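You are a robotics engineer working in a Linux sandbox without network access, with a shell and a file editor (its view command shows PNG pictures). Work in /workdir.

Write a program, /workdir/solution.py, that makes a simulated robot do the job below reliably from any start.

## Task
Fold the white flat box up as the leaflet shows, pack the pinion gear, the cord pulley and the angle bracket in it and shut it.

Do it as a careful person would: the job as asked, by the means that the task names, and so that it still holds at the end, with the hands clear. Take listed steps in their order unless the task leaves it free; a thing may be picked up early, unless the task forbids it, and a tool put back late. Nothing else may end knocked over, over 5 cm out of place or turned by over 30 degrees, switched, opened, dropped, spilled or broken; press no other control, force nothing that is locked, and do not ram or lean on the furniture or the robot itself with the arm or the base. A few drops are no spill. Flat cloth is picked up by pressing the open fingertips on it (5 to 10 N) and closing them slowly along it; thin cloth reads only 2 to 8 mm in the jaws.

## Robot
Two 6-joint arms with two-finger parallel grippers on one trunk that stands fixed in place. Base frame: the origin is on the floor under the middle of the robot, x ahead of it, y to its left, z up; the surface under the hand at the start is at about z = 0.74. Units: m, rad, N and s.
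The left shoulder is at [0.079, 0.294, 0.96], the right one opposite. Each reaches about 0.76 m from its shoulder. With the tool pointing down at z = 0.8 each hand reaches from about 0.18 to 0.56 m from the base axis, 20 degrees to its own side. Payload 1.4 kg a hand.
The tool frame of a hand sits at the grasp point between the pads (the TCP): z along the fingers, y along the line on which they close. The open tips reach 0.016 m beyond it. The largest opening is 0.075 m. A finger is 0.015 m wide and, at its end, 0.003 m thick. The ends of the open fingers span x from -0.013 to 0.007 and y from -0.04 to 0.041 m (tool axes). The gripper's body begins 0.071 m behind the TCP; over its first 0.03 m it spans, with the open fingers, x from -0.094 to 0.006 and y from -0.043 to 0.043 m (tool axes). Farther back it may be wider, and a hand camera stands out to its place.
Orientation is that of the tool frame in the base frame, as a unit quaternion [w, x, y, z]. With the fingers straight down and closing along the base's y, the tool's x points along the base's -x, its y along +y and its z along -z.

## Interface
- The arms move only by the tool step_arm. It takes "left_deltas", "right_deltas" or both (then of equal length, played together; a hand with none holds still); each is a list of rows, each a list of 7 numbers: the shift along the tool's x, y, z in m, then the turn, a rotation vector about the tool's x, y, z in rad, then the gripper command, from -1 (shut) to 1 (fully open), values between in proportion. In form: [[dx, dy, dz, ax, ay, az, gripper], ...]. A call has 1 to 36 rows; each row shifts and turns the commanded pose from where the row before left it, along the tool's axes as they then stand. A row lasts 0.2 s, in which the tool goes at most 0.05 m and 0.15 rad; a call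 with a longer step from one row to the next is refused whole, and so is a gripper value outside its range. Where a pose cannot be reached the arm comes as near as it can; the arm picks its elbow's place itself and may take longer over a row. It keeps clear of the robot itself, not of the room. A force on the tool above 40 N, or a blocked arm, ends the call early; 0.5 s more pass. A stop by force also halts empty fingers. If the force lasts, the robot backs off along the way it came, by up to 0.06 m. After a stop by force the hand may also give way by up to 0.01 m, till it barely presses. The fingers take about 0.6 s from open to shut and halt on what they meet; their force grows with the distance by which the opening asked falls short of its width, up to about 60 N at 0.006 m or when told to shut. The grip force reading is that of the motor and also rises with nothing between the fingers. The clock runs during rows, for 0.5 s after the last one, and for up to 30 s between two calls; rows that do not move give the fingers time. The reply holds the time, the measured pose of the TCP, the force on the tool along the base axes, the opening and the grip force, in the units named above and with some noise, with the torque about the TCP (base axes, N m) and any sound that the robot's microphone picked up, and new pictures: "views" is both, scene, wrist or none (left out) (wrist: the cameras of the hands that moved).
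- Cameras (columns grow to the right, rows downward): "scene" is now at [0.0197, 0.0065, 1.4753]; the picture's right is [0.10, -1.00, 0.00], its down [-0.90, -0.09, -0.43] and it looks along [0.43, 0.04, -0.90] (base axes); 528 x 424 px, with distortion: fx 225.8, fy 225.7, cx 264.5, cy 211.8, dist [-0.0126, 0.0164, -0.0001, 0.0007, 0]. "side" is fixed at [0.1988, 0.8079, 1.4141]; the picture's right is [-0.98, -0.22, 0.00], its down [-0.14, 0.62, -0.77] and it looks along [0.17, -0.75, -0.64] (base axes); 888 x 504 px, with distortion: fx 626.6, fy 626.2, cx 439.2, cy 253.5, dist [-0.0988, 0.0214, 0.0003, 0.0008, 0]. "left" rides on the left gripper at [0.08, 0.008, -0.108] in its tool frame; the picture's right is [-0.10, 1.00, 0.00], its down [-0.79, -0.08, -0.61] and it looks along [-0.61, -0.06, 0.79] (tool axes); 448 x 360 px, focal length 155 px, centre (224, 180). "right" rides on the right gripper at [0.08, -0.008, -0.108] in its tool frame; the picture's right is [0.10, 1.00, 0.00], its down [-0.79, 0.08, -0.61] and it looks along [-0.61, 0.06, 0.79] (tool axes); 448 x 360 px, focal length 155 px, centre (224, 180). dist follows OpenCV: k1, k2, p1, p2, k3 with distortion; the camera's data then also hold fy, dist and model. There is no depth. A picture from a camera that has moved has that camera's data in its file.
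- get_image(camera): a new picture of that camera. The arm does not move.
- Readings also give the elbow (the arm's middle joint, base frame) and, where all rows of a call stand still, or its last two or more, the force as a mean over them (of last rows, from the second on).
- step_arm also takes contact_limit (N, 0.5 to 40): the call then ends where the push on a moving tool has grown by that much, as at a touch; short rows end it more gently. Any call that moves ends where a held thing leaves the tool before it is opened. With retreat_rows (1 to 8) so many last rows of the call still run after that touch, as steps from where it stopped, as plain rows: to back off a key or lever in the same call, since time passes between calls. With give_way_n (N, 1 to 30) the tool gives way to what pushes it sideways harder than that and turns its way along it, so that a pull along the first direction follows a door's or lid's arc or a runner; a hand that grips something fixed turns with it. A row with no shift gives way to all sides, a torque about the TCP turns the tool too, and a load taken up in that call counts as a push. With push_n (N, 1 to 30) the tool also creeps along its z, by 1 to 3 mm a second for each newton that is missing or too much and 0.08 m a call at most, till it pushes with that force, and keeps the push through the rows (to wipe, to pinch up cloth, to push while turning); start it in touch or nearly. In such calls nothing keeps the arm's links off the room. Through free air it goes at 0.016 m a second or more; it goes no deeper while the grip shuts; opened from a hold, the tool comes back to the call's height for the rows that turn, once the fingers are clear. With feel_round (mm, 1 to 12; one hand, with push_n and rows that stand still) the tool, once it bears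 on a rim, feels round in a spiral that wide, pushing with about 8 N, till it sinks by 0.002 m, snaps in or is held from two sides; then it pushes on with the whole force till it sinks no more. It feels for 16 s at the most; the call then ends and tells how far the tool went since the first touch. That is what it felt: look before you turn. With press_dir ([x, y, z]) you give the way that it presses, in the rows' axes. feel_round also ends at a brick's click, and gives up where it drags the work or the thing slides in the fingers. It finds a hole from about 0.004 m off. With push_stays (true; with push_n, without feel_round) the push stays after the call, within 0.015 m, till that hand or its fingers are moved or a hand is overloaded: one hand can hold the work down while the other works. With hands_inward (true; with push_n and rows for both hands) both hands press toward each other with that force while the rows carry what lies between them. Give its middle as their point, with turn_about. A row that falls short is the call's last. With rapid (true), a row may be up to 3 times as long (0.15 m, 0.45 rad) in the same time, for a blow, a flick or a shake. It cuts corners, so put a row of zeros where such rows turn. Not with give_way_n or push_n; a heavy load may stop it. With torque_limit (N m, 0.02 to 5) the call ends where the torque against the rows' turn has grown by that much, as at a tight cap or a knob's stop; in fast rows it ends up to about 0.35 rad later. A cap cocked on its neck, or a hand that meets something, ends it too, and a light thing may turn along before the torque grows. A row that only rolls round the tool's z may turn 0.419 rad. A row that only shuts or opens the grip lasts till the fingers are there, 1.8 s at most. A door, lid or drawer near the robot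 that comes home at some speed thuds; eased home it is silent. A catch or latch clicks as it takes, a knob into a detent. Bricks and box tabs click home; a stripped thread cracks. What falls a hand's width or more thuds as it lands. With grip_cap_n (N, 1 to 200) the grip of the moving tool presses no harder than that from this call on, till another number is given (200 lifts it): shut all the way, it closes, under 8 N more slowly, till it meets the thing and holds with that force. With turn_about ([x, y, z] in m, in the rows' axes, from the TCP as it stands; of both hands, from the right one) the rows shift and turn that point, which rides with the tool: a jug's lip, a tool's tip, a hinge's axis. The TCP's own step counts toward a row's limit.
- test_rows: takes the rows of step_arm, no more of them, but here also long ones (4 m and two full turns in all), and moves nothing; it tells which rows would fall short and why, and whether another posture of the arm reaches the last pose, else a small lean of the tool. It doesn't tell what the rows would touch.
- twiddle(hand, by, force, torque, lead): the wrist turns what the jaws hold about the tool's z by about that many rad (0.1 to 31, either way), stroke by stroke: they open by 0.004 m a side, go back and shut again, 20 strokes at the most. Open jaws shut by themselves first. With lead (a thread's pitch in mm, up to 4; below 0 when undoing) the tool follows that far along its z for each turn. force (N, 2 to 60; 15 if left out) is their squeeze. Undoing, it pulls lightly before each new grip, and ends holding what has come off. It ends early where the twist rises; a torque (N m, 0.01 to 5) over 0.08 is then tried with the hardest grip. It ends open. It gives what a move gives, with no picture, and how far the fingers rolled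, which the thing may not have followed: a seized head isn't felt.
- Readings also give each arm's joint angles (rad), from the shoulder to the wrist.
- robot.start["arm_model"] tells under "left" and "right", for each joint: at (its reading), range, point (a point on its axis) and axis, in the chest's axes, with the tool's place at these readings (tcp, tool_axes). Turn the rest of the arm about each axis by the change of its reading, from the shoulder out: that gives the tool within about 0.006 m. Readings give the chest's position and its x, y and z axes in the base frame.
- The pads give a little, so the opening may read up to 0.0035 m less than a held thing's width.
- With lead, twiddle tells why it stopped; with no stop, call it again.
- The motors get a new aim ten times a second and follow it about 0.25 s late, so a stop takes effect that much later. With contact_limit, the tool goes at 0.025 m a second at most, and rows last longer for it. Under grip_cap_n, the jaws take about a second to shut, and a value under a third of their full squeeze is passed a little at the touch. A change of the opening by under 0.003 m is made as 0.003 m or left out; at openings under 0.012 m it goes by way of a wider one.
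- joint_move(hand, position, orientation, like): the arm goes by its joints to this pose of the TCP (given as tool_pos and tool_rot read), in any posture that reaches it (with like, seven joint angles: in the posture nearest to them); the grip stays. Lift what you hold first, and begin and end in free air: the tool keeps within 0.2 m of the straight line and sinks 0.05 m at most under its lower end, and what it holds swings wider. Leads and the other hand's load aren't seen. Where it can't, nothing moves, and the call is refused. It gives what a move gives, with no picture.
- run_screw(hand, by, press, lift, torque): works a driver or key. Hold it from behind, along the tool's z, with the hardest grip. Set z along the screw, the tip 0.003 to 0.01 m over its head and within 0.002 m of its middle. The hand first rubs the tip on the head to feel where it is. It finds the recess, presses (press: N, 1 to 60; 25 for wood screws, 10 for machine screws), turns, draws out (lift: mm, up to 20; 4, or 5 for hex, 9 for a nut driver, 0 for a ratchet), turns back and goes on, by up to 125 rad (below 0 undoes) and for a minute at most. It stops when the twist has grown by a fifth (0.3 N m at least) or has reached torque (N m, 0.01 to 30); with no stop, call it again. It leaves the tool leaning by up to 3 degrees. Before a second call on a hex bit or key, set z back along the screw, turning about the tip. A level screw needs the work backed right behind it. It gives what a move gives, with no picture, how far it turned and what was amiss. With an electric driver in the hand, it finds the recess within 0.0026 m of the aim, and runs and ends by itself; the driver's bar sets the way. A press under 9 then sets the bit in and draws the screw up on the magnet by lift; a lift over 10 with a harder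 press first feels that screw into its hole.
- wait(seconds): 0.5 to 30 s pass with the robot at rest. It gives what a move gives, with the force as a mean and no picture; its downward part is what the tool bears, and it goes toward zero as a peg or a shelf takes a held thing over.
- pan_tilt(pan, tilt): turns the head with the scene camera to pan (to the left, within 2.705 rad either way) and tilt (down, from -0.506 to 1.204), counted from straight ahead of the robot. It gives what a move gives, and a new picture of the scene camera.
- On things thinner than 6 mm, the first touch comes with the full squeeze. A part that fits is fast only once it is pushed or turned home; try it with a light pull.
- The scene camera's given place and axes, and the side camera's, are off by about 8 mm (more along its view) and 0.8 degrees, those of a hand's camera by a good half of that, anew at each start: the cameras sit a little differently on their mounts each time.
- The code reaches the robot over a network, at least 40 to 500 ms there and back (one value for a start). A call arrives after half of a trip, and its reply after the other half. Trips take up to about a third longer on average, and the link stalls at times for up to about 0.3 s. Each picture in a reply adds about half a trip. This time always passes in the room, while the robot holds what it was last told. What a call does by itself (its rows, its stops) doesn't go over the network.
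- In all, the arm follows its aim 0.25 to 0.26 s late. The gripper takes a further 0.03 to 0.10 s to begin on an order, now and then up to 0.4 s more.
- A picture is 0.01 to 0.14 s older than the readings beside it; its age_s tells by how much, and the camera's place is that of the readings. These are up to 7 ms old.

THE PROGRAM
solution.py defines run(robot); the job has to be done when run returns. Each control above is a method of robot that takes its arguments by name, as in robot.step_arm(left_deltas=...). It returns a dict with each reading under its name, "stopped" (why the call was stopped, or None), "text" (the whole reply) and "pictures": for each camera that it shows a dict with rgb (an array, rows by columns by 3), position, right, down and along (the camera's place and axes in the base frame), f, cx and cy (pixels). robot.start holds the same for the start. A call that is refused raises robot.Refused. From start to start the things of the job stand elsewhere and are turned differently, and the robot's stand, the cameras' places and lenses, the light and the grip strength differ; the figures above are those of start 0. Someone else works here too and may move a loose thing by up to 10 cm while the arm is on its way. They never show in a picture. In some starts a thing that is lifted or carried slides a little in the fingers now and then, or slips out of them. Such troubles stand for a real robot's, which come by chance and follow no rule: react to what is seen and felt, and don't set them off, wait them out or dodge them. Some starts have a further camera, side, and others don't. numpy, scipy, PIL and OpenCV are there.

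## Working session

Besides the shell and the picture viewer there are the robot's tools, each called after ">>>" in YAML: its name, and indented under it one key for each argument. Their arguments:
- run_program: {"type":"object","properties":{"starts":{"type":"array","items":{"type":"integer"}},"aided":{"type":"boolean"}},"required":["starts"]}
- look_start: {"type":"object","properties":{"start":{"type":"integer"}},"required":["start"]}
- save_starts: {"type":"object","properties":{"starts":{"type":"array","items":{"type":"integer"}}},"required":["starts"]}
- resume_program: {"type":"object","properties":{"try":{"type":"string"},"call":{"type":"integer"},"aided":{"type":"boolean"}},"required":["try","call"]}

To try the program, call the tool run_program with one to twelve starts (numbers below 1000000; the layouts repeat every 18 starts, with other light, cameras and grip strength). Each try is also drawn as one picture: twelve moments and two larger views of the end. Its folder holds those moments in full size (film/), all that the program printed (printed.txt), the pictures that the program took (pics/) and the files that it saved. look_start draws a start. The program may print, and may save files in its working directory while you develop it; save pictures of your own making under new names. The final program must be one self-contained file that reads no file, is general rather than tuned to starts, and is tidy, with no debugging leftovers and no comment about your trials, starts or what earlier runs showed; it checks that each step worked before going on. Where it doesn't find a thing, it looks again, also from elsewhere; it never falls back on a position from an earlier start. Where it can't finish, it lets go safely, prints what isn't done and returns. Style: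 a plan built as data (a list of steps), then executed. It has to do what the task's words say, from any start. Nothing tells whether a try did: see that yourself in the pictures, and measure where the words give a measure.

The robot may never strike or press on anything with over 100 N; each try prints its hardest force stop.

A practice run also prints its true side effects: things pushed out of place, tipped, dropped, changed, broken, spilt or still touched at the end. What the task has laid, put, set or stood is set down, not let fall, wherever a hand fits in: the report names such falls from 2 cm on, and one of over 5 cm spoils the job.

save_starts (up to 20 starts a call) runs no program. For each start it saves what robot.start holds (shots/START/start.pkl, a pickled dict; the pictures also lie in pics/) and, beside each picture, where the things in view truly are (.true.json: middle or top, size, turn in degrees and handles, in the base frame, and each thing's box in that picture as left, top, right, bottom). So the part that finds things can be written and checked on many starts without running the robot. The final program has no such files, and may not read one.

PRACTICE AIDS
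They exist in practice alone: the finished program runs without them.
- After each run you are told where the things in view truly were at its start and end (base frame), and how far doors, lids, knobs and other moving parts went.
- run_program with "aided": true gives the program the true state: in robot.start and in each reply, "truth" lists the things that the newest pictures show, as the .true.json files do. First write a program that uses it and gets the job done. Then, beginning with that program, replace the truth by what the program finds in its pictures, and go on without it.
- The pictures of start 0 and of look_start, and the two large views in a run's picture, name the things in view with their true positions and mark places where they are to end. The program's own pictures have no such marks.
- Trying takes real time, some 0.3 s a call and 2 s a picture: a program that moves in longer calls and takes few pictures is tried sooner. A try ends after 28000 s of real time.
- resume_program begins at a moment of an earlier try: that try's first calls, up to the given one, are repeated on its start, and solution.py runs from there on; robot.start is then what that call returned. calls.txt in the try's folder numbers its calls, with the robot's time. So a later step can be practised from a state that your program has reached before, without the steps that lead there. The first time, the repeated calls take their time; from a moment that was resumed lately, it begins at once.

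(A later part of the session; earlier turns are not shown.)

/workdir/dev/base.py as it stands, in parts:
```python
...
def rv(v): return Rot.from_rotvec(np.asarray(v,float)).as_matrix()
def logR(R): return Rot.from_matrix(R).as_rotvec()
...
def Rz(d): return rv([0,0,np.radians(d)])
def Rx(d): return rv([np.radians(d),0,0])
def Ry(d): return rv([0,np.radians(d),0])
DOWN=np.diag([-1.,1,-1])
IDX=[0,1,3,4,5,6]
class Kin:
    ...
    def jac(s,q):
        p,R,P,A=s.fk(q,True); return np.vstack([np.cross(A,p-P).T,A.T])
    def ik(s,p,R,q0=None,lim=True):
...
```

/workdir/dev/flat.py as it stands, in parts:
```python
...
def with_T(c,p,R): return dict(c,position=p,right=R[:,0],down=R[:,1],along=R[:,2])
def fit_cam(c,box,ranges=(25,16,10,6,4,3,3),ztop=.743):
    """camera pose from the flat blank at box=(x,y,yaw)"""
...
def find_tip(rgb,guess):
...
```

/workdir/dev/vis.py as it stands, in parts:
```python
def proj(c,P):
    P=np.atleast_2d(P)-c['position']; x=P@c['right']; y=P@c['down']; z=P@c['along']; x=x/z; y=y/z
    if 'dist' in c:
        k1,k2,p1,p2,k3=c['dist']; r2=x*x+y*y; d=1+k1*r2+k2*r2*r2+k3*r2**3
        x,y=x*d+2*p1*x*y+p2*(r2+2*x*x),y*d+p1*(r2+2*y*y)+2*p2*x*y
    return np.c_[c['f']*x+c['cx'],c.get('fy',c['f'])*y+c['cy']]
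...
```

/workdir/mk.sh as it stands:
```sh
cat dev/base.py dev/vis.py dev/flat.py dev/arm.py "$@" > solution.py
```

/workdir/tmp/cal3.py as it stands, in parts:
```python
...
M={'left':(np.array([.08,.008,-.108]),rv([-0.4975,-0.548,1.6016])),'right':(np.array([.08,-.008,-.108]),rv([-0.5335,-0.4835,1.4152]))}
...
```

View /workdir/tmp/a.png

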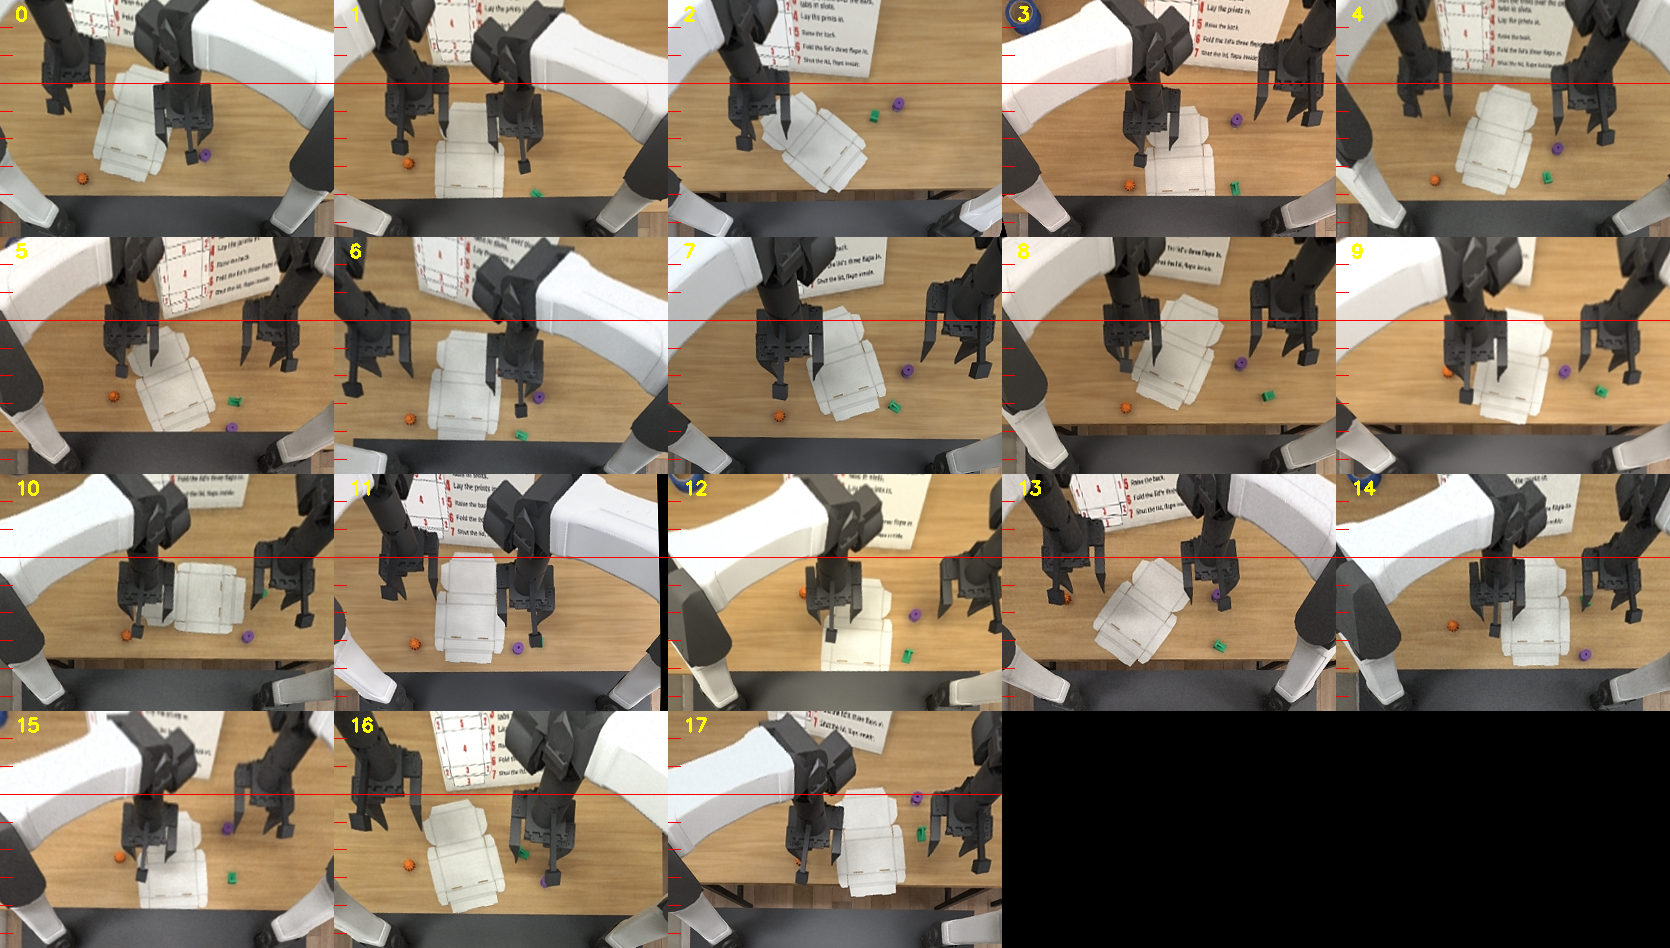

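```bash
cd /workdir
cat > dev/core.py <<'E'
from scipy.optimize import least_squares
from dataclasses import dataclass, field, replace
H=('left','right'); SIGN={'left':-1,'right':1}; OTHER={'left':'right','right':'left'}
MOUNT={'left':(np.array([.08,.008,-.108]),rv([-0.4975,-0.548,1.6016])),'right':(np.array([.08,-.008,-.108]),rv([-0.5335,-0.4835,1.4152]))}
TIPS=np.array([[.005,-.0391,.0165],[.005,.0391,.0165]]); TIP=np.array([0,0,.0165]); UP=np.array([0,0,1.]); OPEN=.075
KP=np.array([80,80,80,10,10,10.]); FLEX=np.radians([0,.07,.1,.8,1.,0]); TABLE=.74
class Trouble(Exception): pass
class Aim:
    """where a point of the tool (off, tool axes) is to be, with the tool's axes, the opening and the force to exert"""
    def __init__(s,p,R,off=TIP,grip=None,force=(0,0,0),free=False):
        s.p,s.R,s.off,s.grip,s.force,s.free=np.array(p,float),R,np.array(off,float),grip,np.array(force,float),free
    def but(s,**k): return Aim(**{**s.__dict__,**k})
    def moved(s,d,**k): return s.but(p=s.p+d,**k)
    @property
    def tcp(s): return s.p-s.R@s.off
    def toward(s,o,t):
        p0=s.tcp+s.R@o.off if not np.allclose(s.off[[0,2]],o.off[[0,2]]) or s.off[1]*o.off[1]<=0 else None
        a=s if p0 is None else s.but(p=p0,off=o.off); mix=lambda x,y:x+(y-x)*t
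        return Aim(mix(a.p,o.p),s.R@rv(logR(s.R.T@o.R)*t),mix(a.off,o.off),o.grip if o.grip<=0 else mix(s.grip,o.grip),mix(s.force,o.force))
class Arm:
    def __init__(s,h,model,r):
        s.h=h; s.kin=Kin(model); s.x=np.zeros(18); s.fr=np.c_[np.radians([.25,.95,.65,.55,.55,.45]),np.zeros(6)]
        s.P=np.array([np.diag([(.3*d)**2,(.4*d)**2]) for d in s.fr[:,0]]); s.read(r); s.reset(OPEN)
    def reset(s,grip):
        s.qc=s.q.copy(); s.qd=s.q.copy(); s.cmd=s.kin.fk(s.q); s.side=np.zeros(6); p,R=s.pose(s.q); s.aim=Aim(p+R@TIP,R,grip=grip)
    def read(s,r):
        q0=np.array(r[s.h+'_joint angles'])[IDX]; p=np.array(r[s.h+'_tool_pos']); J=s.kin.jac(q0)[:3]
        s.q=q0+J.T@np.linalg.solve(J@J.T+.03*np.eye(3),p-s.kin.fk(q0)[0]); s.width=r[s.h+'_grip_width']; s.squeeze=r[s.h+'_grasp_force']
    def grav(s,q):
        p,R,P,A=s.kin.fk(q,True); C=np.array([.5*(P[1]+P[2]),.5*(P[2]+P[3]),.5*(P[3]+P[4]),P[5],p+R@[-.044,0,-.08]]); m=np.array([1.47,.98,.47,.4,.6])
        return np.array([A[j]@np.cross(m[max(j-1,0):]@(C[max(j-1,0):]-P[j]),[0,0,-9.81]) for j in range(6)])
    def slack(s,q,x=None,g=None):
        x=s.x if x is None else x
        return x[:6]+(FLEX+x[12:18])*(s.grav(q) if g is None else g)
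    def pose(s,q): return s.kin.fk(q+s.slack(q))
    def load(s):
        e=s.qc-s.q-s.fr[:,1]; return KP*(e-np.clip(e,-s.fr[:,0],s.fr[:,0]))
    def true(s): return s.kin.fk(s.q+s.slack(s.q)-FLEX*s.load())
    def point(s,off=None):
        p,R=s.true(); return p+R@(s.aim.off if off is None else off)
    def force(s):
        J=s.kin.jac(s.q); J=J[:3]+np.cross(J[3:].T,s.kin.fk(s.q)[1]@s.aim.off).T; w=1/(KP*s.fr[:,0])
        return np.linalg.lstsq(J.T*w[:,None],w*KP*(s.qc-s.q-s.fr[:,1]),rcond=None)[0]
    def camera(s,q,x=None,g=None):
        x=s.x if x is None else x; p,R=s.kin.fk(q+s.slack(q,x,g)); m=MOUNT[s.h]
        return p+R@(m[0]+x[6:9]),R@rv(x[9:12])@m[1]
    def solve(s,a,q0=None):
        if q0 is None:
            d=a.tcp-s.kin.pt[0]; q0=np.array([np.arctan2(d[1],d[0]),.6,1.3,1.,1.57,0])
            R=s.kin.fk(q0)[1]; q0[5]=np.clip(np.sign(s.kin.fk(q0,True)[3][5]@R[:,2])*logR(R.T@a.R)[2],-2,2)
        q,e=s.kin.ik(a.tcp,a.R,q0+s.slack(q0),lim=False); q=q-s.slack(q-s.x[:6])
        return q,(min((q-s.kin.rng[:,0]).min(),(s.kin.rng[:,1]-q).min()) if e<1e-3 else -1)
    def row(s,q,a):
        tau=s.kin.jac(q).T@np.r_[a.force,np.cross(a.R@a.off,a.force)]; q=q+FLEX*tau; s.aim=a
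        s.side=np.clip(s.side+(q-s.qd)/np.radians(.08),-1,1); s.qd=q
        s.qc=q+s.side*s.fr[:,0]+s.fr[:,1]+tau/KP; p,R=s.kin.fk(s.qc); p0,R0=s.cmd; s.cmd=(p,R)
        return [*map(float,R0.T@(p-p0)),*map(float,logR(R0.T@R)),float(np.clip(a.grip/.0375-1,-1,1))]
    def learn(s,q_before):
        moved=s.q-q_before; far=np.linalg.norm(moved)
        for j in range(6):
            s.P[j]+=np.diag([.03,.1])*s.fr[j,0]**2*min(1,.15+far)
            h=np.array([s.side[j],1]); e=s.qd[j]-s.q[j]
            if abs(s.side[j])<.9 or (abs(moved[j])<.001 and e*s.side[j]<0): continue
            k=s.P[j]@h/(h@s.P[j]@h+(.15*s.fr[j,0])**2); s.fr[j]+=k*e; s.P[j]-=np.outer(k,h@s.P[j]); s.fr[j,0]=np.clip(s.fr[j,0],.002,.04)
class Rig:
    def __init__(s,robot):
        s.rb=robot; s.r=robot.start; s.arm={h:Arm(h,robot.start['arm_model'][h],s.r) for h in H}; s.n=0; s.T={}
    def note(s,r):
        s.n+=1
        for t in r.get('truth') or []: s.T[t['name'].replace('white flat box ','')]=dict(t,at=s.n)
    def plan(s,P,v,w):
        """the rows' aims and joint angles for lists of aims, one list a hand"""
        out={h:[] for h in P}; cur={h:(s.arm[h].aim,s.arm[h].qd) for h in P}
        for i in range(max(map(len,P.values()))):
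            nxt={}; k=1
            for h in P:
                A=s.arm[h]; a,q=cur[h]; b=P[h][i] if i<len(P[h]) and P[h][i] else a.but(free=False); b=b.but(grip=a.grip) if b.grip is None else b; qb=None
                if b.free:
                    qb,m=A.solve(b)
                    if m<.04: raise Trouble(f'{h} hand cannot reach {b.p} {qb} {m}')
                    F=[A.kin.fk(q+(qb-q)*t) for t in np.linspace(0,1,7)]
                    k=max(k,*(6*max(np.linalg.norm(f[0]-g[0])/.04,np.linalg.norm(logR(f[1].T@g[1]))/.125) for f,g in zip(F,F[1:])))
                else: k=max(k,np.linalg.norm(b.tcp-a.tcp)/v,np.linalg.norm(logR(a.R.T@b.R))/w,np.linalg.norm((b.force-a.force)*[1,1,.4])/1.5)
                nxt[h]=(b,qb)
            k=int(np.ceil(k-1e-6))
            for h in P:
                A=s.arm[h]; a,q=q0=cur[h]; b,qb=nxt[h]
                for t in np.arange(1,k+1)/k:
                    c=a.toward(b,t)
                    if b.free: q=q0[1]+(qb-q0[1])*t
                    else:
                        q,m=A.solve(c,q)
                        if m<.04: raise Trouble(f'{h} hand cannot reach {c.p} {q} {m}')
                    out[h].append((q,c))
                cur[h]=(b,q)
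        return out
    def move(s,v=.025,w=.075,hold=1,touch=False,cap=None,**P):
        P={h:a if isinstance(a,list) else [a] for h,a in P.items()}; seq=s.plan(P,v,w); N=len(next(iter(seq.values()))); size=36-hold
        for i in range(0,N,size):
            kw={'grip_cap_n':cap} if cap else {}; before={h:s.arm[h].q for h in P}
            for h in P:
                rows=[s.arm[h].row(*x) for x in seq[h][i:i+size]]
                kw[h+'_deltas']=rows+[[0.]*6+[rows[-1][6]]]*(hold if i+size>=N else 0)
            r=s.r=s.rb.step_arm(**kw); s.note(r)
            extra=[l for l in r['text'].split('\n') if not l.startswith(('clock','left_','right_','chest','head','left joints','right joints','truth','stops so'))]
            if extra: print('   !!',s.n,[e[:190] for e in extra])
            for h in H: s.arm[h].read(r)
            cut=[h for h in P if r['stopped'] or 'commanded pose is now' in r['text'] and h+' hand' in r['text']]
            for h in P:
                A=s.arm[h]
                if h in cut: A.reset(A.aim.grip)
                elif not touch and not A.aim.force.any(): A.learn(before[h])
            if cut: return False
        return True
    def settle(s,*hs,tol=.001,n=3):
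        for i in range(n):
            todo=[h for h in hs if np.linalg.norm(s.arm[h].point()-s.arm[h].aim.p)>tol]
            if not todo: break
            for h in todo:
                A=s.arm[h]; q,_=A.solve(A.aim,A.qd); e=q-A.q; big=abs(e)*np.maximum(np.linalg.norm(A.kin.jac(q)[:3],axis=0),.05)>tol/3
                A.side=np.where(big,np.sign(e),A.side); A.qd=q
            s.move(**{h:None for h in todo})
    def pic(s,cam,name=None):
        r=s.rb.get_image(camera=cam); s.note(r); c=r['pictures'][cam]
        if cam in H: A=s.arm[cam]; c=with_T(c,*A.camera(A.q)); c['q']=A.q; c['load']=A.load()
        if name: pickle.dump(dict(pic=c,cam=cam,T=s.T,n=s.n,arms={h:(*s.arm[h].true(),s.arm[h].width) for h in H}),open(f'{s.n:03d}_{name}.pkl','wb'))
        return c
    def mark(s,name):
        d={k:v for k,v in s.__dict__.items() if k not in ('rb','r')}; d['arm']={h:{**a.__dict__,'kin':a.kin.__dict__,'aim':a.aim.__dict__} for h,a in s.arm.items()}
        pickle.dump(d,open(name+'.state','wb')); print('MARK',name,'call',s.n,'clock',s.r['clock'])
def restore(robot,fn,cls=None):
    cls=cls or Rig; b=cls.__new__(cls); b.__dict__=pickle.load(open(fn,'rb')); b.rb=robot; b.r=robot.start
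    for h,d in b.arm.items():
        a=Arm.__new__(Arm); a.__dict__=d; k=Kin.__new__(Kin); k.__dict__=d['kin']; a.kin=k; a.aim=Aim(**d['aim']); b.arm[h]=a
    return b
def calibrate(A,obs):
    c0=obs[0][0]; m=MOUNT[A.h]; gs=proj(with_T(c0,*m),TIPS)
    T=[[find_tip(c['rgb'],g) for g in gs] for c,f in obs]; T=np.median([t for t in T if t[0] is not None and t[1] is not None],0)
    G=[A.grav(c['q']) for c,f in obs]; W=[np.linalg.inv(np.linalg.cholesky(np.linalg.inv(f['A'])*.25+np.diag([.0005]*3+[.002]*3)**2)) for c,f in obs]
    def res(x):
        r=[]
        for (c,f),g,w in zip(obs,G,W):
            p,R=A.camera(c['q'],x,g); r+=list(w@np.r_[p-f['p'],logR(R@f['R'].T)])
        r+=list(((proj(with_T(c0,m[0]+x[6:9],rv(x[9:12])@m[1]),TIPS)-T)/.25).ravel())
        return np.r_[r,x/np.r_[.015,.015,.015,.045,.045,.045,[.004]*3,[.01]*3,np.radians([.01,.04,.05,.3,.5,.01])]]
    o=least_squares(res,A.x,x_scale=.01,loss='soft_l1'); A.x=o.x; p,R=A.pose(A.qd); A.aim=A.aim.but(p=p+R@A.aim.off,R=R); return o.cost
def hand(face=0,lean=0,pitch=0):
    """tool axes in the box frame. face: turn of the flare from +v (ccw); lean: top toward the right as seen facing; pitch: top toward the flare"""
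    return Rz(face)@Ry(lean)@Rx(-pitch)@Rz(90)@DOWN
E
cat > dev/skills.py <<'E'
sin=lambda d:np.sin(np.radians(d)); cos=lambda d:np.cos(np.radians(d))
AHEAD=Rz(-90)
class Job(Rig):
    def sync(s):
        t=s.T['white flat box']; s.box=np.array([*t['centre'][:2],t['yaw']])
    def frame(s,box=None):
        x,y,yaw=s.box if box is None else box; return np.array([x,y,TABLE]),Rz(yaw)
    def at(s,h,p,R,finger=0,grip=None,force=(0,0,0),span=None,off=None,box=None,**k):
        """aim given in the box frame (mm) for the right hand, mirrored for the left; finger: 0 between the tips, 1 or -1 the tip on the tool's +y or -y side"""
        O,B=s.frame(box); M=np.diag([SIGN[h],1,1.]); m=np.diag([1,SIGN[h],1.])
        off=TIP+[0,finger*(grip if span is None else span)/2 if finger else 0,0] if off is None else np.array(off)
        return Aim(O+B@M@np.array(p)*1e-3,B@M@R@m,m@off,grip,B@M@np.array(force,float),**k)
    def where(s,h,off=None):
        O,B=s.frame(); return np.round(1e3*B.T@(s.arm[h].point(off)-O)*[SIGN[h],1,1],1)
    def home(s,h): return Aim([.3,-.29*SIGN[h],.93],AHEAD@hand(),free=True)
    def rise(s,h,z=.075):
        a=s.arm[h].aim; return a.moved(UP*max(0,TABLE+z-a.p[2]),force=(0,0,0),free=False)
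    def over(s,h,a,z=.075):
        return [s.rise(h,z),a.moved(UP*max(0,TABLE+z-a.p[2]),force=(0,0,0),free=True),a.but(force=(0,0,0))]
    def away(s,*hs): s.move(v=.03,**{h:[s.rise(h),s.home(h)] for h in hs})
    def rep(s,tag,hs,*names):
        t=s.T['white flat box']; hs=[hs] if isinstance(hs,str) else hs
        print(f'{s.n:3d} {tag}',*[f"{h[0]}{s.where(h)} F{np.round(s.frame()[1].T@s.arm[h].force()*[SIGN[h],1,1],1)} w{s.arm[h].width*1e3:.1f} g{s.arm[h].squeeze:.0f}" for h in hs],
              *[f"{n}={s.T[n]['now']:.0f}{'' if s.T[n]['at']==s.n else '?'}" for n in names if n in s.T],f"box{np.round(np.array(t['centre'])*1e3).astype(int)} {t['yaw']:.0f} t{t['tilt']}")
    def snap(s,cam,tag,hs,*names):
        s.pic(cam,cam[0] if cam!='scene' else 'c'); s.rep(tag,hs,*names)
    def calib_all(s):
        for h in H:
            s.away(OTHER[h]); obs=[]
            for p,R in (((20,30,113),hand(30)),((75,30,76),hand(0,35)),((50,0,75),hand(80,0,-20)),((30,40,64),hand(20,0,5)),((60,20,74),hand(10,15,-10))):
                s.move(hold=2,**{h:s.at(h,p,R,grip=OPEN,free=True)}); c=s.pic(h,'cal'+h[0]); f=fit_cam(c,s.box)
                if f and f['n']>60: obs.append((c,f)); cost=calibrate(s.arm[h],obs)
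            print(h,len(obs),round(cost,1),np.degrees(s.arm[h].x[:6]))
    def drag(s,goal):
        goal=np.array(goal,float); spot=lambda h,box,z=3,**k:s.at(h,(105,0,z),Rz(-90-box[2])@hand(0,20),grip=0,box=box,**k)
        s.move(**{h:s.over(h,spot(h,s.box,8)) for h in H}); s.move(touch=True,**{h:spot(h,s.box,force=(0,0,-5)) for h in H})
        way={}
        for h in H:
            A=[spot(h,s.box+(goal-s.box)*t,force=(0,0,-5)) for t in np.linspace(0,1,5)]; d=A[-1].p-A[0].p; d/=np.linalg.norm(d)+.003
            way[h]=[a.but(force=a.force+2.3*d) for a in A]+[A[-1],A[-1].moved(.02*UP,force=(0,0,0))]
        s.move(v=.012,touch=True,**way)
    def lift_side(s,h):
        n=h+' side'; at=lambda lean,grip,span,N,z=3:s.at(h,(80,0,z),hand(0,lean),FI,grip,(0,0,-N),span)
        s.move(**{h:s.over(h,at(4.5,.056,.056,0,9))}); s.settle(h); s.rep('over',h)
        s.move(touch=True,**{h:at(4.5,.056,.056,18)})
        s.move(touch=True,cap=18,hold=4,**{h:at(4.5,0,.043,18)}); s.rep('pinch',h,n)
        s.move(touch=True,w=.06,**{h:at(-24,0,.042,18)}); s.snap(h,'lifted',h,n); s.sync()
        s.move(touch=True,cap=200,**{h:[at(-24,.056,.056,12),at(-20,.056,.056,0,15)]}); s.rep('rest',h,n)
    def stand_side(s,h,goal=104):
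        n=h+' side'; a0=s.T[n]['now']; s.sync(); lean=40; e=np.array([86.5+37.5*cos(a0)+1.5*sin(a0),0,1.5+37.5*sin(a0)-1.5*cos(a0)])
        depth=min(20,(e[2]-1.5)/cos(lean)); tip=e-depth*np.array([sin(lean),0,cos(lean)]); g=.034
        s.move(**{h:[s.rise(h,.04),s.at(h,tip+[14,0,30],hand(0,lean),-FI,g),s.at(h,tip+[14,0,1],hand(0,lean),-FI,g)]}); s.settle(h)
        s.move(v=.006,touch=True,**{h:s.at(h,tip+[-2,0,0],hand(0,lean),-FI,g)}); s.snap(h,'under',h,n)
        def grasp(a,lean,g,span,N=0):
            e=np.array([86.5+37.5*cos(a)+1.5*sin(a),0,1.5+37.5*sin(a)-1.5*cos(a)])
            return s.at(h,e-depth*np.array([sin(lean),0,cos(lean)]),hand(0,lean),-FI,g,(0,0,-N),span)
        gap=lambda a:.003+depth*1e-3*np.tan(np.radians(90-lean-a))
        s.move(v=.005,touch=True,hold=3,**{h:[grasp(a0,lean,gap(a0)+.002,gap(a0))]+[grasp(a,lean,gap(a)-.004,gap(a),2) for a in np.linspace(a0,90-lean,4)[1:]]}); s.snap(h,'shut',h,n)
        s.move(touch=True,w=.08,**{h:[grasp(a,90-a,0,.003,4) for a in np.linspace(90-lean,goal,5)[1:]]}); s.snap(h,'up',h,n)
        s.move(touch=True,hold=2,**{h:grasp(goal-8,0,.03,.003).but(off=TIP)}); s.move(**{h:s.rise(h,.06)}); s.snap(h,'rest',h,n); s.sync()
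FI=1 if (hand()@[0,1,0])[0]<0 else -1
E
echo 'cat dev/base.py dev/vis.py dev/flat.py dev/core.py dev/skills.py "$@" > solution.py' > mk.sh
cat > tmp/e1.py <<'E'
def run(robot):
    b=Job(robot); b.note(robot.start); b.n=0; b.sync(); b.calib_all(); b.away('right'); b.mark('cal')
    b.drag((.345,0,-90)); b.away(*H); b.snap('scene','dragged',H); b.sync(); b.mark('placed')
    b.lift_side('right'); b.mark('lifted'); b.stand_side('right'); b.away('right'); b.mark('right')
E
cat > tmp/fake.py <<'E'
# kinematic stand-in for the robot: checks reach and catches typos before a real try
import sys,json,glob,pickle,numpy as np,os
src=open('/workdir/solution.py').read(); G={'__name__':'sol'}; exec(src,G)
s=int(sys.argv[1]) if len(sys.argv)>1 else 7
class Fake:
    class Refused(Exception): pass
    def __init__(f):
        f.start=pickle.load(open(f'/workdir/shots/{s}/start.pkl','rb')); f.start['truth']=[t for p in glob.glob(f'/workdir/shots/{s}/pics/*.true.json') for t in json.load(open(p))['things']]
        f.kin={h:G['Kin'](f.start['arm_model'][h]) for h in G['H']}; f.q={h:f.kin[h].at for h in f.kin}; f.c={h:f.kin[h].fk(f.q[h]) for h in f.kin}; f.t=0
    def step_arm(f,**k):
        r=dict(f.start,text='',stopped=None,truth=None); f.t+=.7+.2*max(len(k.get(h+'_deltas',[])) for h in f.kin)
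        for h in f.kin:
            for row in k.get(h+'_deltas',[]):
                assert np.linalg.norm(row[:3])<=.05 and np.linalg.norm(row[3:6])<=.15,row
                p,R=f.c[h]; f.c[h]=(p+R@row[:3],R@G['rv'](row[3:6])); f.q[h]=f.kin[h].ik(*f.c[h],f.q[h],lim=False)[0]
            r[h+'_joint angles']=np.insert(f.q[h],2,0); r[h+'_tool_pos']=f.kin[h].fk(f.q[h])[0]
        return r
    def get_image(f,camera): return dict(f.start,truth=None,pictures={camera:f.start['pictures']['scene']})
os.makedirs('/workdir/tmp/fk',exist_ok=True); os.chdir('/workdir/tmp/fk')
G['fit_cam']=lambda *a:dict(n=99); G['calibrate']=lambda *a:0; G['Arm'].learn=lambda *a:None; G['Rig'].settle=lambda *a,**k:None; G['print']=lambda *a,**k:None
J=G['Job']; d0=J.drag
def drag(j,goal): d0(j,goal); j.T['white flat box'].update(centre=[*goal[:2],.741],yaw=goal[2])
J.drag=drag; l0=J.lift_side
def lift(j,h): l0(j,h); j.T.setdefault(h+' side',dict(at=0))['now']=15
J.lift_side=lift
fk=Fake(); r0=G["restore"]
def rs(rb,*a):
    b=r0(rb,*a)
    for h in G["H"]: fk.q[h]=b.arm[h].qc; fk.c[h]=b.arm[h].cmd
    return b
G["restore"]=rs
G["run"](fk); print('fake ok',round(fk.t),'s')
E
sh mk.sh tmp/e1.py; python3 tmp/fake.py 7
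```

```text
Traceback (most recent call last):
  File "/workdir/tmp/fake.py", line 32, in <module>
    G["run"](fk); print('fake ok',round(fk.t),'s')
    ~~~~~~~~^^^^
  File "<string>", line 315, in run
  File "<string>", line 283, in calib_all
  File "<string>", line 201, in move
  File "<string>", line 183, in plan
sol.Trouble: left hand cannot reach [ 0.4274 -0.0067  0.853 ] [0.656  1.1237 0.5153 1.4729 1.5706 0.4469] -1
```

```bash
cd /workdir; python3 - <<'E'
s=open('dev/core.py').read()
s=s.replace("q0=np.array([np.arctan2(d[1],d[0]),.6","q0=np.array([np.arctan2(d[1],d[0])*np.sign(s.kin.ax[0,2]),.6")
open('dev/core.py','w').write(s)
s=open('dev/skills.py').read()
s=s.replace("s.move(hold=2,**{h:s.at(h,p,R,grip=OPEN,free=True)})","s.move(hold=2,**{h:s.at(h,p,R,grip=OPEN,free=True,box=(.34,0,-90))})")
open('dev/skills.py','w').write(s)
E
sh mk.sh tmp/e1.py; python3 tmp/fake.py 7
```

```text
fake ok 74 s
```

>>> run_program:
  starts: [7]
  aided: true

```text
start 7: the program ran to its end; ended at 88 s after 50 calls; force stops 0; side effects: none; picture: runs/014_start7/film.png
truly, at the start (base frame, m): white flat box middle [0.405, -0.035, 0.741], turned -72.0 degrees; pinion gear middle [0.261, 0.198, 0.751], turned 120.0 degrees; white flat box inside top [0.406, -0.035, 0.743], turned -72.0 degrees; cord pulley middle [0.422, -0.251, 0.75], turned -30.0 degrees; angle bracket middle [0.298, -0.209, 0.751], turned -119.0 degrees; white flat box left front ear middle [0.294, 0.039, 0.741], turned to 0.0 degrees (shut 90.0, open 0.0); white flat box right front ear middle [0.359, -0.161, 0.741], turned to 0.0 degrees (shut 90.0, open 0.0); white flat box left side middle [0.372, 0.065, 0.741], turned to 0.0 degrees (shut 90.0, open 0.0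); white flat box right side middle [0.437, -0.135, 0.741], turned to 0.0 degrees (shut 90.0, open 0.0); white flat box inner wall middle [0.286, -0.074, 0.741], turned to 0.0 degrees (shut 90.0, open 0.0); white flat box wall top middle [0.307, -0.067, 0.741], turned to -0.0 degrees (shut 90.0, open 0.0); white flat box front wall middle [0.327, -0.061, 0.741], turned to -0.0 degrees (shut 90.0, open 0.0); white flat box left back ear middle [0.449, 0.089, 0.741], turned to 0.0 degrees (shut 90.0, open 0.0); white flat box right back ear middle [0.514, -0.11, 0.741], turned to 0.0 degrees (shut 90.0, open 0.0); white flat box back wall middle [0.482, -0.01, 0.741], turned to -0.0 degrees (shut 90.0, open 0.0); white flat box left lid wing middle [0.527, 0.105, 0.741], turned to 0.0 degrees (shut 90.0, open 0.0)
truly, at the end (base frame, m): white flat box middle [0.363, 0.007, 0.742], turned -82.0 degrees; pinion gear middle [0.261, 0.198, 0.751], turned 120.0 degrees; white flat box inside top [0.364, 0.008, 0.743], turned -82.0 degrees; cord pulley middle [0.422, -0.251, 0.75], turned -30.0 degrees; angle bracket middle [0.298, -0.209, 0.751], turned -119.0 degrees; white flat box left side middle [0.347, 0.111, 0.742], turned to 0.2 degrees (shut 90.0, open 0.0); white flat box left front ear middle [0.266, 0.099, 0.742], turned to 0.0 degrees (shut 90.0, open 0.0); white flat box right front ear middle [0.297, -0.108, 0.745], turned to 0.0 degrees (shut 90.0, open 0.0); white flat box left back ear middle [0.427, 0.123, 0.742], turned to 0.1 degrees (shut 90.0, open 0.0); white flat box right side middle [0.378, -0.096, 0.745], turned to 10.3 degrees (shut 90.0, open 0.0); white flat box left lid wing middle [0.507, 0.125, 0.742], turned to 0.1 degrees (shut 90.0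, open 0.0); white flat box right back ear middle [0.458, -0.084, 0.745], turned to 0.1 degrees (shut 90.0, open 0.0); white flat box front wall middle [0.282, -0.005, 0.742], turned to 0.0 degrees (shut 90.0, open 0.0); white flat box wall top middle [0.261, -0.008, 0.742], turned to -0.0 degrees (shut 90.0, open 0.0); white flat box inner wall middle [0.239, -0.011, 0.742], turned to -0.0 degrees (shut 90.0, open 0.0); white flat box back wall middle [0.443, 0.019, 0.742], turned to 0.0 degrees (shut 90.0, open 0.0)
truly, parts that move: white flat box left front ear turns from 90 (shut) to 0 (open) degrees: 0 at the start, 0 to 0.1 on the way, 0 at the end; white flat box right front ear turns from 90 (shut) to 0 (open) degrees: 0 at the start, 0 to 0 on the way, 0 at the end; white flat box left side turns from 90 (shut) to 0 (open) degrees: 0 at the start, 0 to 0.2 on the way, 0.2 at the end; white flat box right side turns from 90 (shut) to 0 (open) degrees: 0 at the start, 0 to 27.4 on the way, 10.3 at the end; white flat box inner wall turns from 90 (shut) to 0 (open) degrees: 0 at the start, 0 to 0 on the way, -0 at the end; white flat box wall top turns from 90 (shut) to 0 (open) degrees: -0 at the start, -0 to -0 on the way, -0 at the end; white flat box front wall turns from 90 (shut) to 0 (open) degrees: -0 at the start, -0 to 0.1 on the way, 0 at the end; white flat box left back ear turns from 90 (shut) to 0 (open) degrees: 0 at the start, 0 to 0.1 on the way, 0.1 at the end
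left 5 31.7 [-0.3444  1.43   -1.9908  1.8782  1.9266  1.2941]
right 5 35.1 [ 1.4288 -3.4987  2.1977 -3.8793  1.5043  3.7938]
MARK cal call 23 clock 38.9
 28 dragged l[341.    0.7 190.4] F[0.6 0.2 1.9] w0.0 g40 r[ 209.6 -180.2  191.9] F[0.7 0.3 2.9] w0.0 g39 box[366 -10 742] -82 t0
MARK placed call 28 clock 50.6
 31 over r[79.5 -0.7  8.8] F[-0.1  0.1  1.1] w55.8 g0 box[366 -10 742] -82 t0
 33 pinch r[81.2  0.1  9.4] F[ -0.7  -0.1 -21. ] w39.8 g13 right side=0 box[367 -14 741] -81 t0
 35 lifted r[86.3 -0.3  9.7] F[ -0.8  -0.  -19.1] w33.0 g15 right side=27 box[367 -13 741] -81 t0
 36 rest r[82.5 -1.2 12.6] F[-0.3 -0.  -1.4] w55.9 g0 right side=7 box[367 -10 742] -82 t0
MARK lifted call 36 clock 65.5
 42 under r[128.2   2.9   4.7] F[-5.  -0.3 -5.5] w33.8 g0 right side=7 box[367 -10 742] -82 t0
 44 shut r[110.8  -1.   18.6] F[-0.5 -1.1 -2. ] w2.7 g52 right side=27 box[365  -9 742] -82 t0
   !! 45 ['stopped in row 7 (right hand): the held thing left the tool; the commanded pose is now the measured one']
 46 up r[99.2 -0.5 19.6] F[ 0.2 -0.3  1.6] w0.0 g37 right side=10 box[363   7 742] -82 t0
 49 rest r[86.2 -2.6 52.7] F[0.2 0.2 3.1] w29.9 g0 right side=10 box[363   7 742] -82 t0
MARK right call 50 clock 88.1
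```

```bash
cd /workdir; python3 dev/sheet.py 014 r 3 450 .13
```

```text
(no output)
```

View /workdir/tmp/a.png

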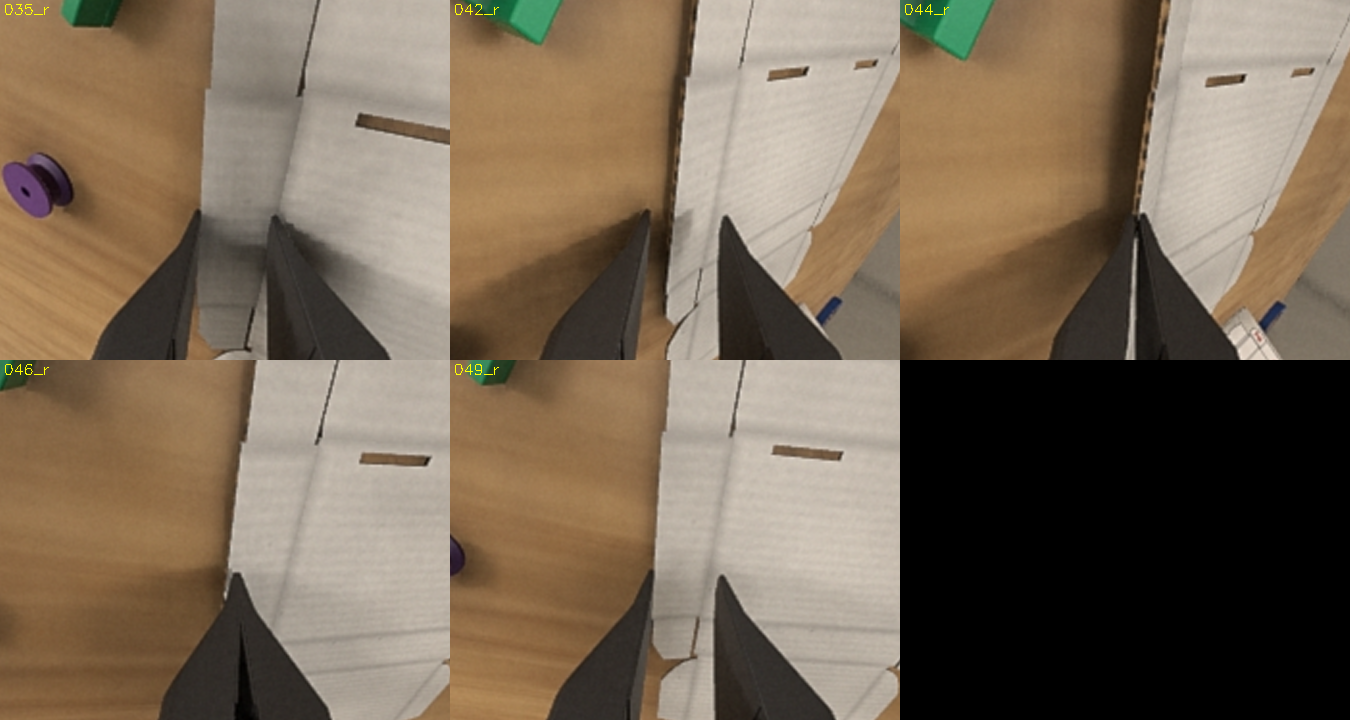

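```bash
cd /workdir; python3 - <<'E'
s=open('dev/core.py').read()
s=s.replace("-FLEX*s.load())","-GIVE*s.load())").replace("q=q+FLEX*tau","q=q+GIVE*tau").replace("TABLE=.74\n","TABLE=.74; GIVE=.55*FLEX\n")
s=s.replace("    def force(s):","""    def touched(s,z):
        p=s.point(); J=s.kin.jac(s.q); j=(J[:3]+np.cross(J[3:].T,p-s.true()[0]).T)[2]; w=np.array([1,1,1,.3,.3,.3]); s.x[:6]+=w*j*(TABLE+z-p[2])/(w*j@j); print('   dz',round((TABLE+z-p[2])*1e3,1))
    def force(s):""")
open('dev/core.py','w').write(s)
E
cat > tmp/e1.py <<'E'
def run(robot):
    s=restore(robot,'/workdir/runs/014_start7/placed.state',Job); sd='right'; h='left'; n='right side'; ui=66
    at=lambda lean,grip,span,N,z=3:s.at(sd,(ui,0,z),hand(0,lean),FI,grip,(0,0,-N),span)
    s.move(**{h:s.over(h,at(3.5,.07,.07,0,10))}); s.settle(h); s.rep('over',h)
    s.move(touch=True,**{h:at(3.5,.07,.07,18)}); s.arm[h].touched(.003); s.rep('press',h); s.mark('pressed')
    s.move(touch=True,cap=16,hold=4,**{h:at(3.5,0,.057,18)}); s.rep('pinch',h,n)
    def P(a):
        e=np.array([86.5+37.5*cos(a)-ui,37.5*sin(a)-2]); g=np.hypot(*e)*1e-3
        return at(-np.degrees(np.arctan2(e[1],e[0])),g-.006,g,18)
    s.move(touch=True,w=.06,cap=200,**{h:[P(a) for a in (1,10,20,30,40)]}); s.snap(h,'40',h,n)
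    s.move(touch=True,w=.06,**{h:[P(a) for a in (50,60,70,80)]}); s.snap(h,'80',h,n)
    s.move(touch=True,hold=10,**{h:None}); s.rep('wait',h,n); s.mark('up')
    a=s.arm[h].aim
    s.move(touch=True,**{h:[a.moved(.004*UP,force=(0,0,0),grip=.075,off=TIP+[0,FI*.0375,0]),a.moved(.02*UP,force=(0,0,0),grip=.075,off=TIP+[0,FI*.0375,0])]}); s.snap(h,'rest',h,n)
    s.move(hold=20,**{h:None}); s.rep('wait',h,n); s.away(h); s.mark('rest')
E
sh mk.sh tmp/e1.py; python3 tmp/fake.py 7
```

```text
Traceback (most recent call last):
  File "/workdir/tmp/fake.py", line 32, in <module>
    G["run"](fk); print('fake ok',round(fk.t),'s')
    ~~~~~~~~^^^^
  File "<string>", line 319, in run
  File "<string>", line 203, in move
  File "<string>", line 185, in plan
sol.Trouble: left hand cannot reach [ 0.3752 -0.0754  0.815 ] [0.855  1.2423 0.5005 1.4262 1.5705 0.9675] -1
```

```bash
cd /workdir; sed -i 's/s.at(sd,(ui,0,z),hand(0,lean)/s.at(sd,(ui,-15,z),hand(0,lean,-18)/' tmp/e1.py; sh mk.sh tmp/e1.py; python3 tmp/fake.py 7
```

```text
Traceback (most recent call last):
  File "/workdir/tmp/fake.py", line 32, in <module>
    G["run"](fk); print('fake ok',round(fk.t),'s')
    ~~~~~~~~^^^^
  File "<string>", line 321, in run
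  File "<string>", line 209, in move
  File "/workdir/tmp/fake.py", line 14, in step_arm
    assert np.linalg.norm(row[:3])<=.05 and np.linalg.norm(row[3:6])<=.15,row
           ^^^^^^^^^^^^^^^^^^^^^^^^^^^^^^^^^^^^^^^^^^^^^^^^^^^^^^^^^^^^^^
AssertionError: [0.026754931451057166, 0.033302715494177425, 0.0659488422941355, -0.07946187593109552, 0.03905152732492787, 0.019954215185222605, -1.0]
```

>>> resume_program:
  try: "014_start7"
  call: 28
  aided: true

```text
start 7: the program ran to its end; ended at 81 s after 14 calls; force stops 0; side effects: none; picture: runs/015_start7/film.png
truly, at the start (base frame, m): white flat box middle [0.405, -0.035, 0.741], turned -72.0 degrees; pinion gear middle [0.261, 0.198, 0.751], turned 120.0 degrees; white flat box inside top [0.406, -0.035, 0.743], turned -72.0 degrees; cord pulley middle [0.422, -0.251, 0.75], turned -30.0 degrees; angle bracket middle [0.298, -0.209, 0.751], turned -119.0 degrees; white flat box left front ear middle [0.294, 0.039, 0.741], turned to 0.0 degrees (shut 90.0, open 0.0); white flat box right front ear middle [0.359, -0.161, 0.741], turned to 0.0 degrees (shut 90.0, open 0.0); white flat box left side middle [0.372, 0.065, 0.741], turned to 0.0 degrees (shut 90.0, open 0.0); white flat box right side middle [0.437, -0.135, 0.741], turned to 0.0 degrees (shut 90.0, open 0.0); white flat box inner wall middle [0.286, -0.074, 0.741], turned to 0.0 degrees (shut 90.0, open 0.0); white flat box wall top middle [0.307, -0.067, 0.741], turned to -0.0 degrees (shut 90.0, open 0.0); white flat box front wall middle [0.327, -0.061, 0.741], turned to -0.0 degrees (shut 90.0, open 0.0); white flat box left back ear middle [0.449, 0.089, 0.741], turned to 0.0 degrees (shut 90.0, open 0.0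); white flat box right back ear middle [0.514, -0.11, 0.741], turned to 0.0 degrees (shut 90.0, open 0.0); white flat box back wall middle [0.482, -0.01, 0.741], turned to -0.0 degrees (shut 90.0, open 0.0); white flat box left lid wing middle [0.527, 0.105, 0.741], turned to 0.0 degrees (shut 90.0, open 0.0)
truly, at the end (base frame, m): white flat box middle [0.367, -0.011, 0.742], turned -81.0 degrees; pinion gear middle [0.261, 0.198, 0.751], turned 120.0 degrees; white flat box inside top [0.368, -0.01, 0.743], turned -81.0 degrees; cord pulley middle [0.422, -0.251, 0.75], turned -30.0 degrees; angle bracket middle [0.298, -0.209, 0.751], turned -119.0 degrees; white flat box right front ear middle [0.301, -0.127, 0.742], turned to 0.0 degrees (shut 90.0, open 0.0); white flat box right side middle [0.383, -0.115, 0.742], turned to 0.3 degrees (shut 90.0, open 0.0); white flat box left side middle [0.351, 0.093, 0.742], turned to 0.0 degrees (shut 90.0, open 0.0); white flat box left front ear middle [0.27, 0.081, 0.742], turned to 0.0 degrees (shut 90.0, open 0.0); white flat box left back ear middle [0.431, 0.105, 0.742], turned to 0.1 degrees (shut 90.0, open 0.0); white flat box right back ear middle [0.462, -0.102, 0.742], turned to 0.1 degrees (shut 90.0, open 0.0); white flat box wall top middle [0.265, -0.026, 0.742], turned to -0.0 degrees (shut 90.0, open 0.0); white flat box inner wall middle [0.243, -0.029, 0.742], turned to -0.0 degrees (shut 90.0, open 0.0); white flat box front wall middle [0.286, -0.023, 0.742], turned to 0.0 degrees (shut 90.0, open 0.0); white flat box left lid wing middle [0.51, 0.108, 0.742], turned to 0.0 degrees (shut 90.0, open 0.0); white flat box right lid wing middle [0.539, -0.081, 0.742], turned to 0.0 degrees (shut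 90.0, open 0.0)
truly, parts that move: white flat box left front ear turns from 90 (shut) to 0 (open) degrees: 0 at the start, 0 to 0 on the way, 0 at the end; white flat box right front ear turns from 90 (shut) to 0 (open) degrees: 0 at the start, 0 to 0 on the way, 0 at the end; white flat box left side turns from 90 (shut) to 0 (open) degrees: 0 at the start, 0 to 0 on the way, 0 at the end; white flat box right side turns from 90 (shut) to 0 (open) degrees: 0 at the start, 0 to 0.5 on the way, 0.3 at the end; white flat box inner wall turns from 90 (shut) to 0 (open) degrees: 0 at the start, 0 to 0 on the way, -0 at the end; white flat box wall top turns from 90 (shut) to 0 (open) degrees: -0 at the start, -0 to -0 on the way, -0 at the end; white flat box front wall turns from 90 (shut) to 0 (open) degrees: -0 at the start, -0 to -0 on the way, 0 at the end; white flat box left back ear turns from 90 (shut) to 0 (open) degrees: 0 at the start, 0 to 0.1 on the way, 0.1 at the end
 31 over l[-66.2 -15.3   9.4] F[ 0.4 -0.2 -1.2] w70.0 g0 box[366 -10 742] -82 t0
   dz -3.9
 32 press l[-66.7 -20.7   3. ] F[ -0.4   0.3 -20. ] w69.5 g0 box[366 -10 742] -82 t0
MARK pressed call 32 clock 59.7
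 33 pinch l[-69.8 -19.5   2.5] F[  0.3   0.3 -16.4] w52.0 g13 right side=0 box[366 -11 741] -81 t0
 35 40 l[-68.6 -18.6  -0.6] F[  3.7  -0.6 -10.8] w48.5 g0 right side=0 box[366 -11 741] -81 t0
   !! 36 ["left hand out of reach, approached as far as the arm can: row 6 (row 6: the arm would meet the robot's body; short by 0.009 m and 0.017 rad)", 'stopped in row 7 (left hand): the arm was blocked (hand on something outside); the commanded pose is now the measured one']
 37 80 l[-92.7 -17.1  17.6] F[ 0.1 -0.1  0.3] w45.4 g0 right side=0 box[366 -11 742] -81 t0
 38 wait l[-86.  -20.3  12. ] F[-0.5  0.2  1.3] w38.4 g0 right side=0 box[366 -11 741] -81 t0
MARK up call 38 clock 70.2
 40 rest l[-80.5 -21.1  20.5] F[ 0.3 -0.4  3.9] w75.0 g0 right side=0 box[367 -11 742] -81 t0
 41 wait l[-81.3 -20.8  21.8] F[-0.9  0.1  1.6] w75.0 g0 right side=0 box[367 -11 742] -81 t0
MARK rest call 42 clock 81.1
```

```bash
cd /workdir; python3 dev/sheet.py 015 l 3 450 .15
```

```text
(no output)
```

View /workdir/tmp/a.png

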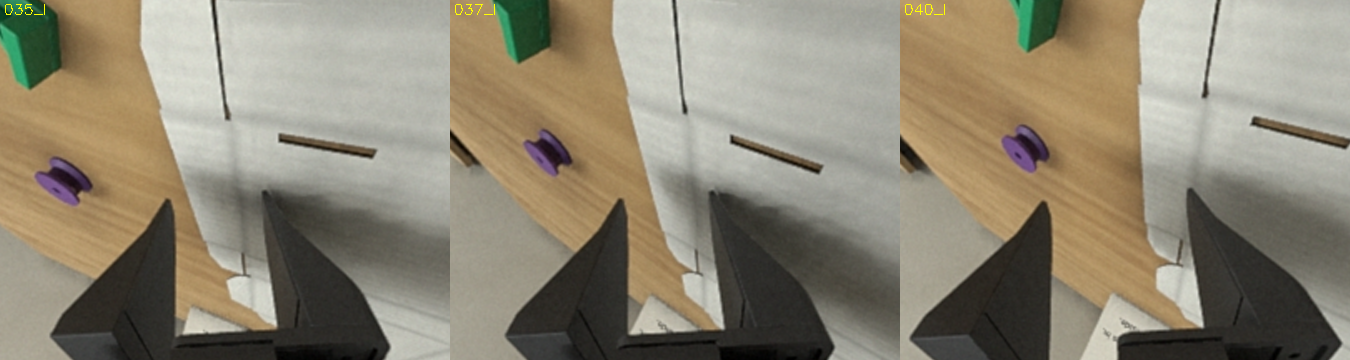

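```bash
cd /workdir; sed -i "s/G\['Arm'\].learn=lambda \*a:None;/G['Arm'].learn=G['Arm'].touched=lambda *a:None;/" tmp/fake.py
python3 - <<'E'
s=open('dev/skills.py').read()
i=s.index("    def lift_side"); j=s.index("    def stand_side")
s=s[:i]+'''    def lift_side(s,h):
        n=h+' side'; at=lambda lean,grip,span,N,z=3:s.at(h,(55,-30,z),hand(0,lean),FI,grip,(0,0,-N),span)
        s.move(**{h:s.over(h,at(3.8,OPEN,OPEN,0,11))}); s.settle(h); s.rep('over',h)
        s.move(touch=True,**{h:at(3.8,OPEN,OPEN,18)}); s.arm[h].touched(.003); s.mark('pressed')
        s.move(touch=True,cap=14,hold=4,**{h:at(3.8,0,.068,18)}); s.rep('pinch',h,n); w=s.arm[h].width
        s.arm[h].aim.grip=w-.003
        s.move(touch=True,w=.07,cap=200,**{h:[at(-th,w-.0035-d,.068-d,18) for th,d in ((0,.001),(12,.004),(24,.009),(34,.016))]}); s.snap(h,'lifted',h,n); s.sync()
        s.move(touch=True,hold=10,**{h:None}); s.rep('wait',h,n)
        s.move(touch=True,**{h:[at(-34,OPEN,OPEN,8),at(-25,OPEN,OPEN,0,20)]}); s.rep('rest',h,n)
'''+s[j:]
s=s.replace("depth=min(20,(e[2]-1.5)/cos(lean))","depth=min(22,(e[2]-3)/cos(lean))").replace("lean=40;","lean=max(15,min(40,70-a0));")
s=s.replace("s.move(touch=True,hold=2,**{h:grasp(goal-8","s.move(touch=True,hold=10,**{h:None}); s.rep('wait',h,n); s.mark('up')\n        s.move(touch=True,hold=2,**{h:grasp(goal-8").replace("0,.03,.003).but(off=TIP)","0,.045,.003).but(off=TIP)")
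open('dev/skills.py','w').write(s)
E
cat > tmp/e1.py <<'E'
def run(robot):
    s=restore(robot,'/workdir/runs/014_start7/placed.state',Job)
    s.lift_side('right'); s.mark('lifted'); s.stand_side('right',110); s.move(hold=25,right=None); s.rep('wait','right','right side'); s.away('right'); s.mark('right')
E
sed -i "s/\['now'\]=15/['now']=30/" tmp/fake.py
sh mk.sh tmp/e1.py; python3 tmp/fake.py 7
```

```text
fake ok 42 s
```

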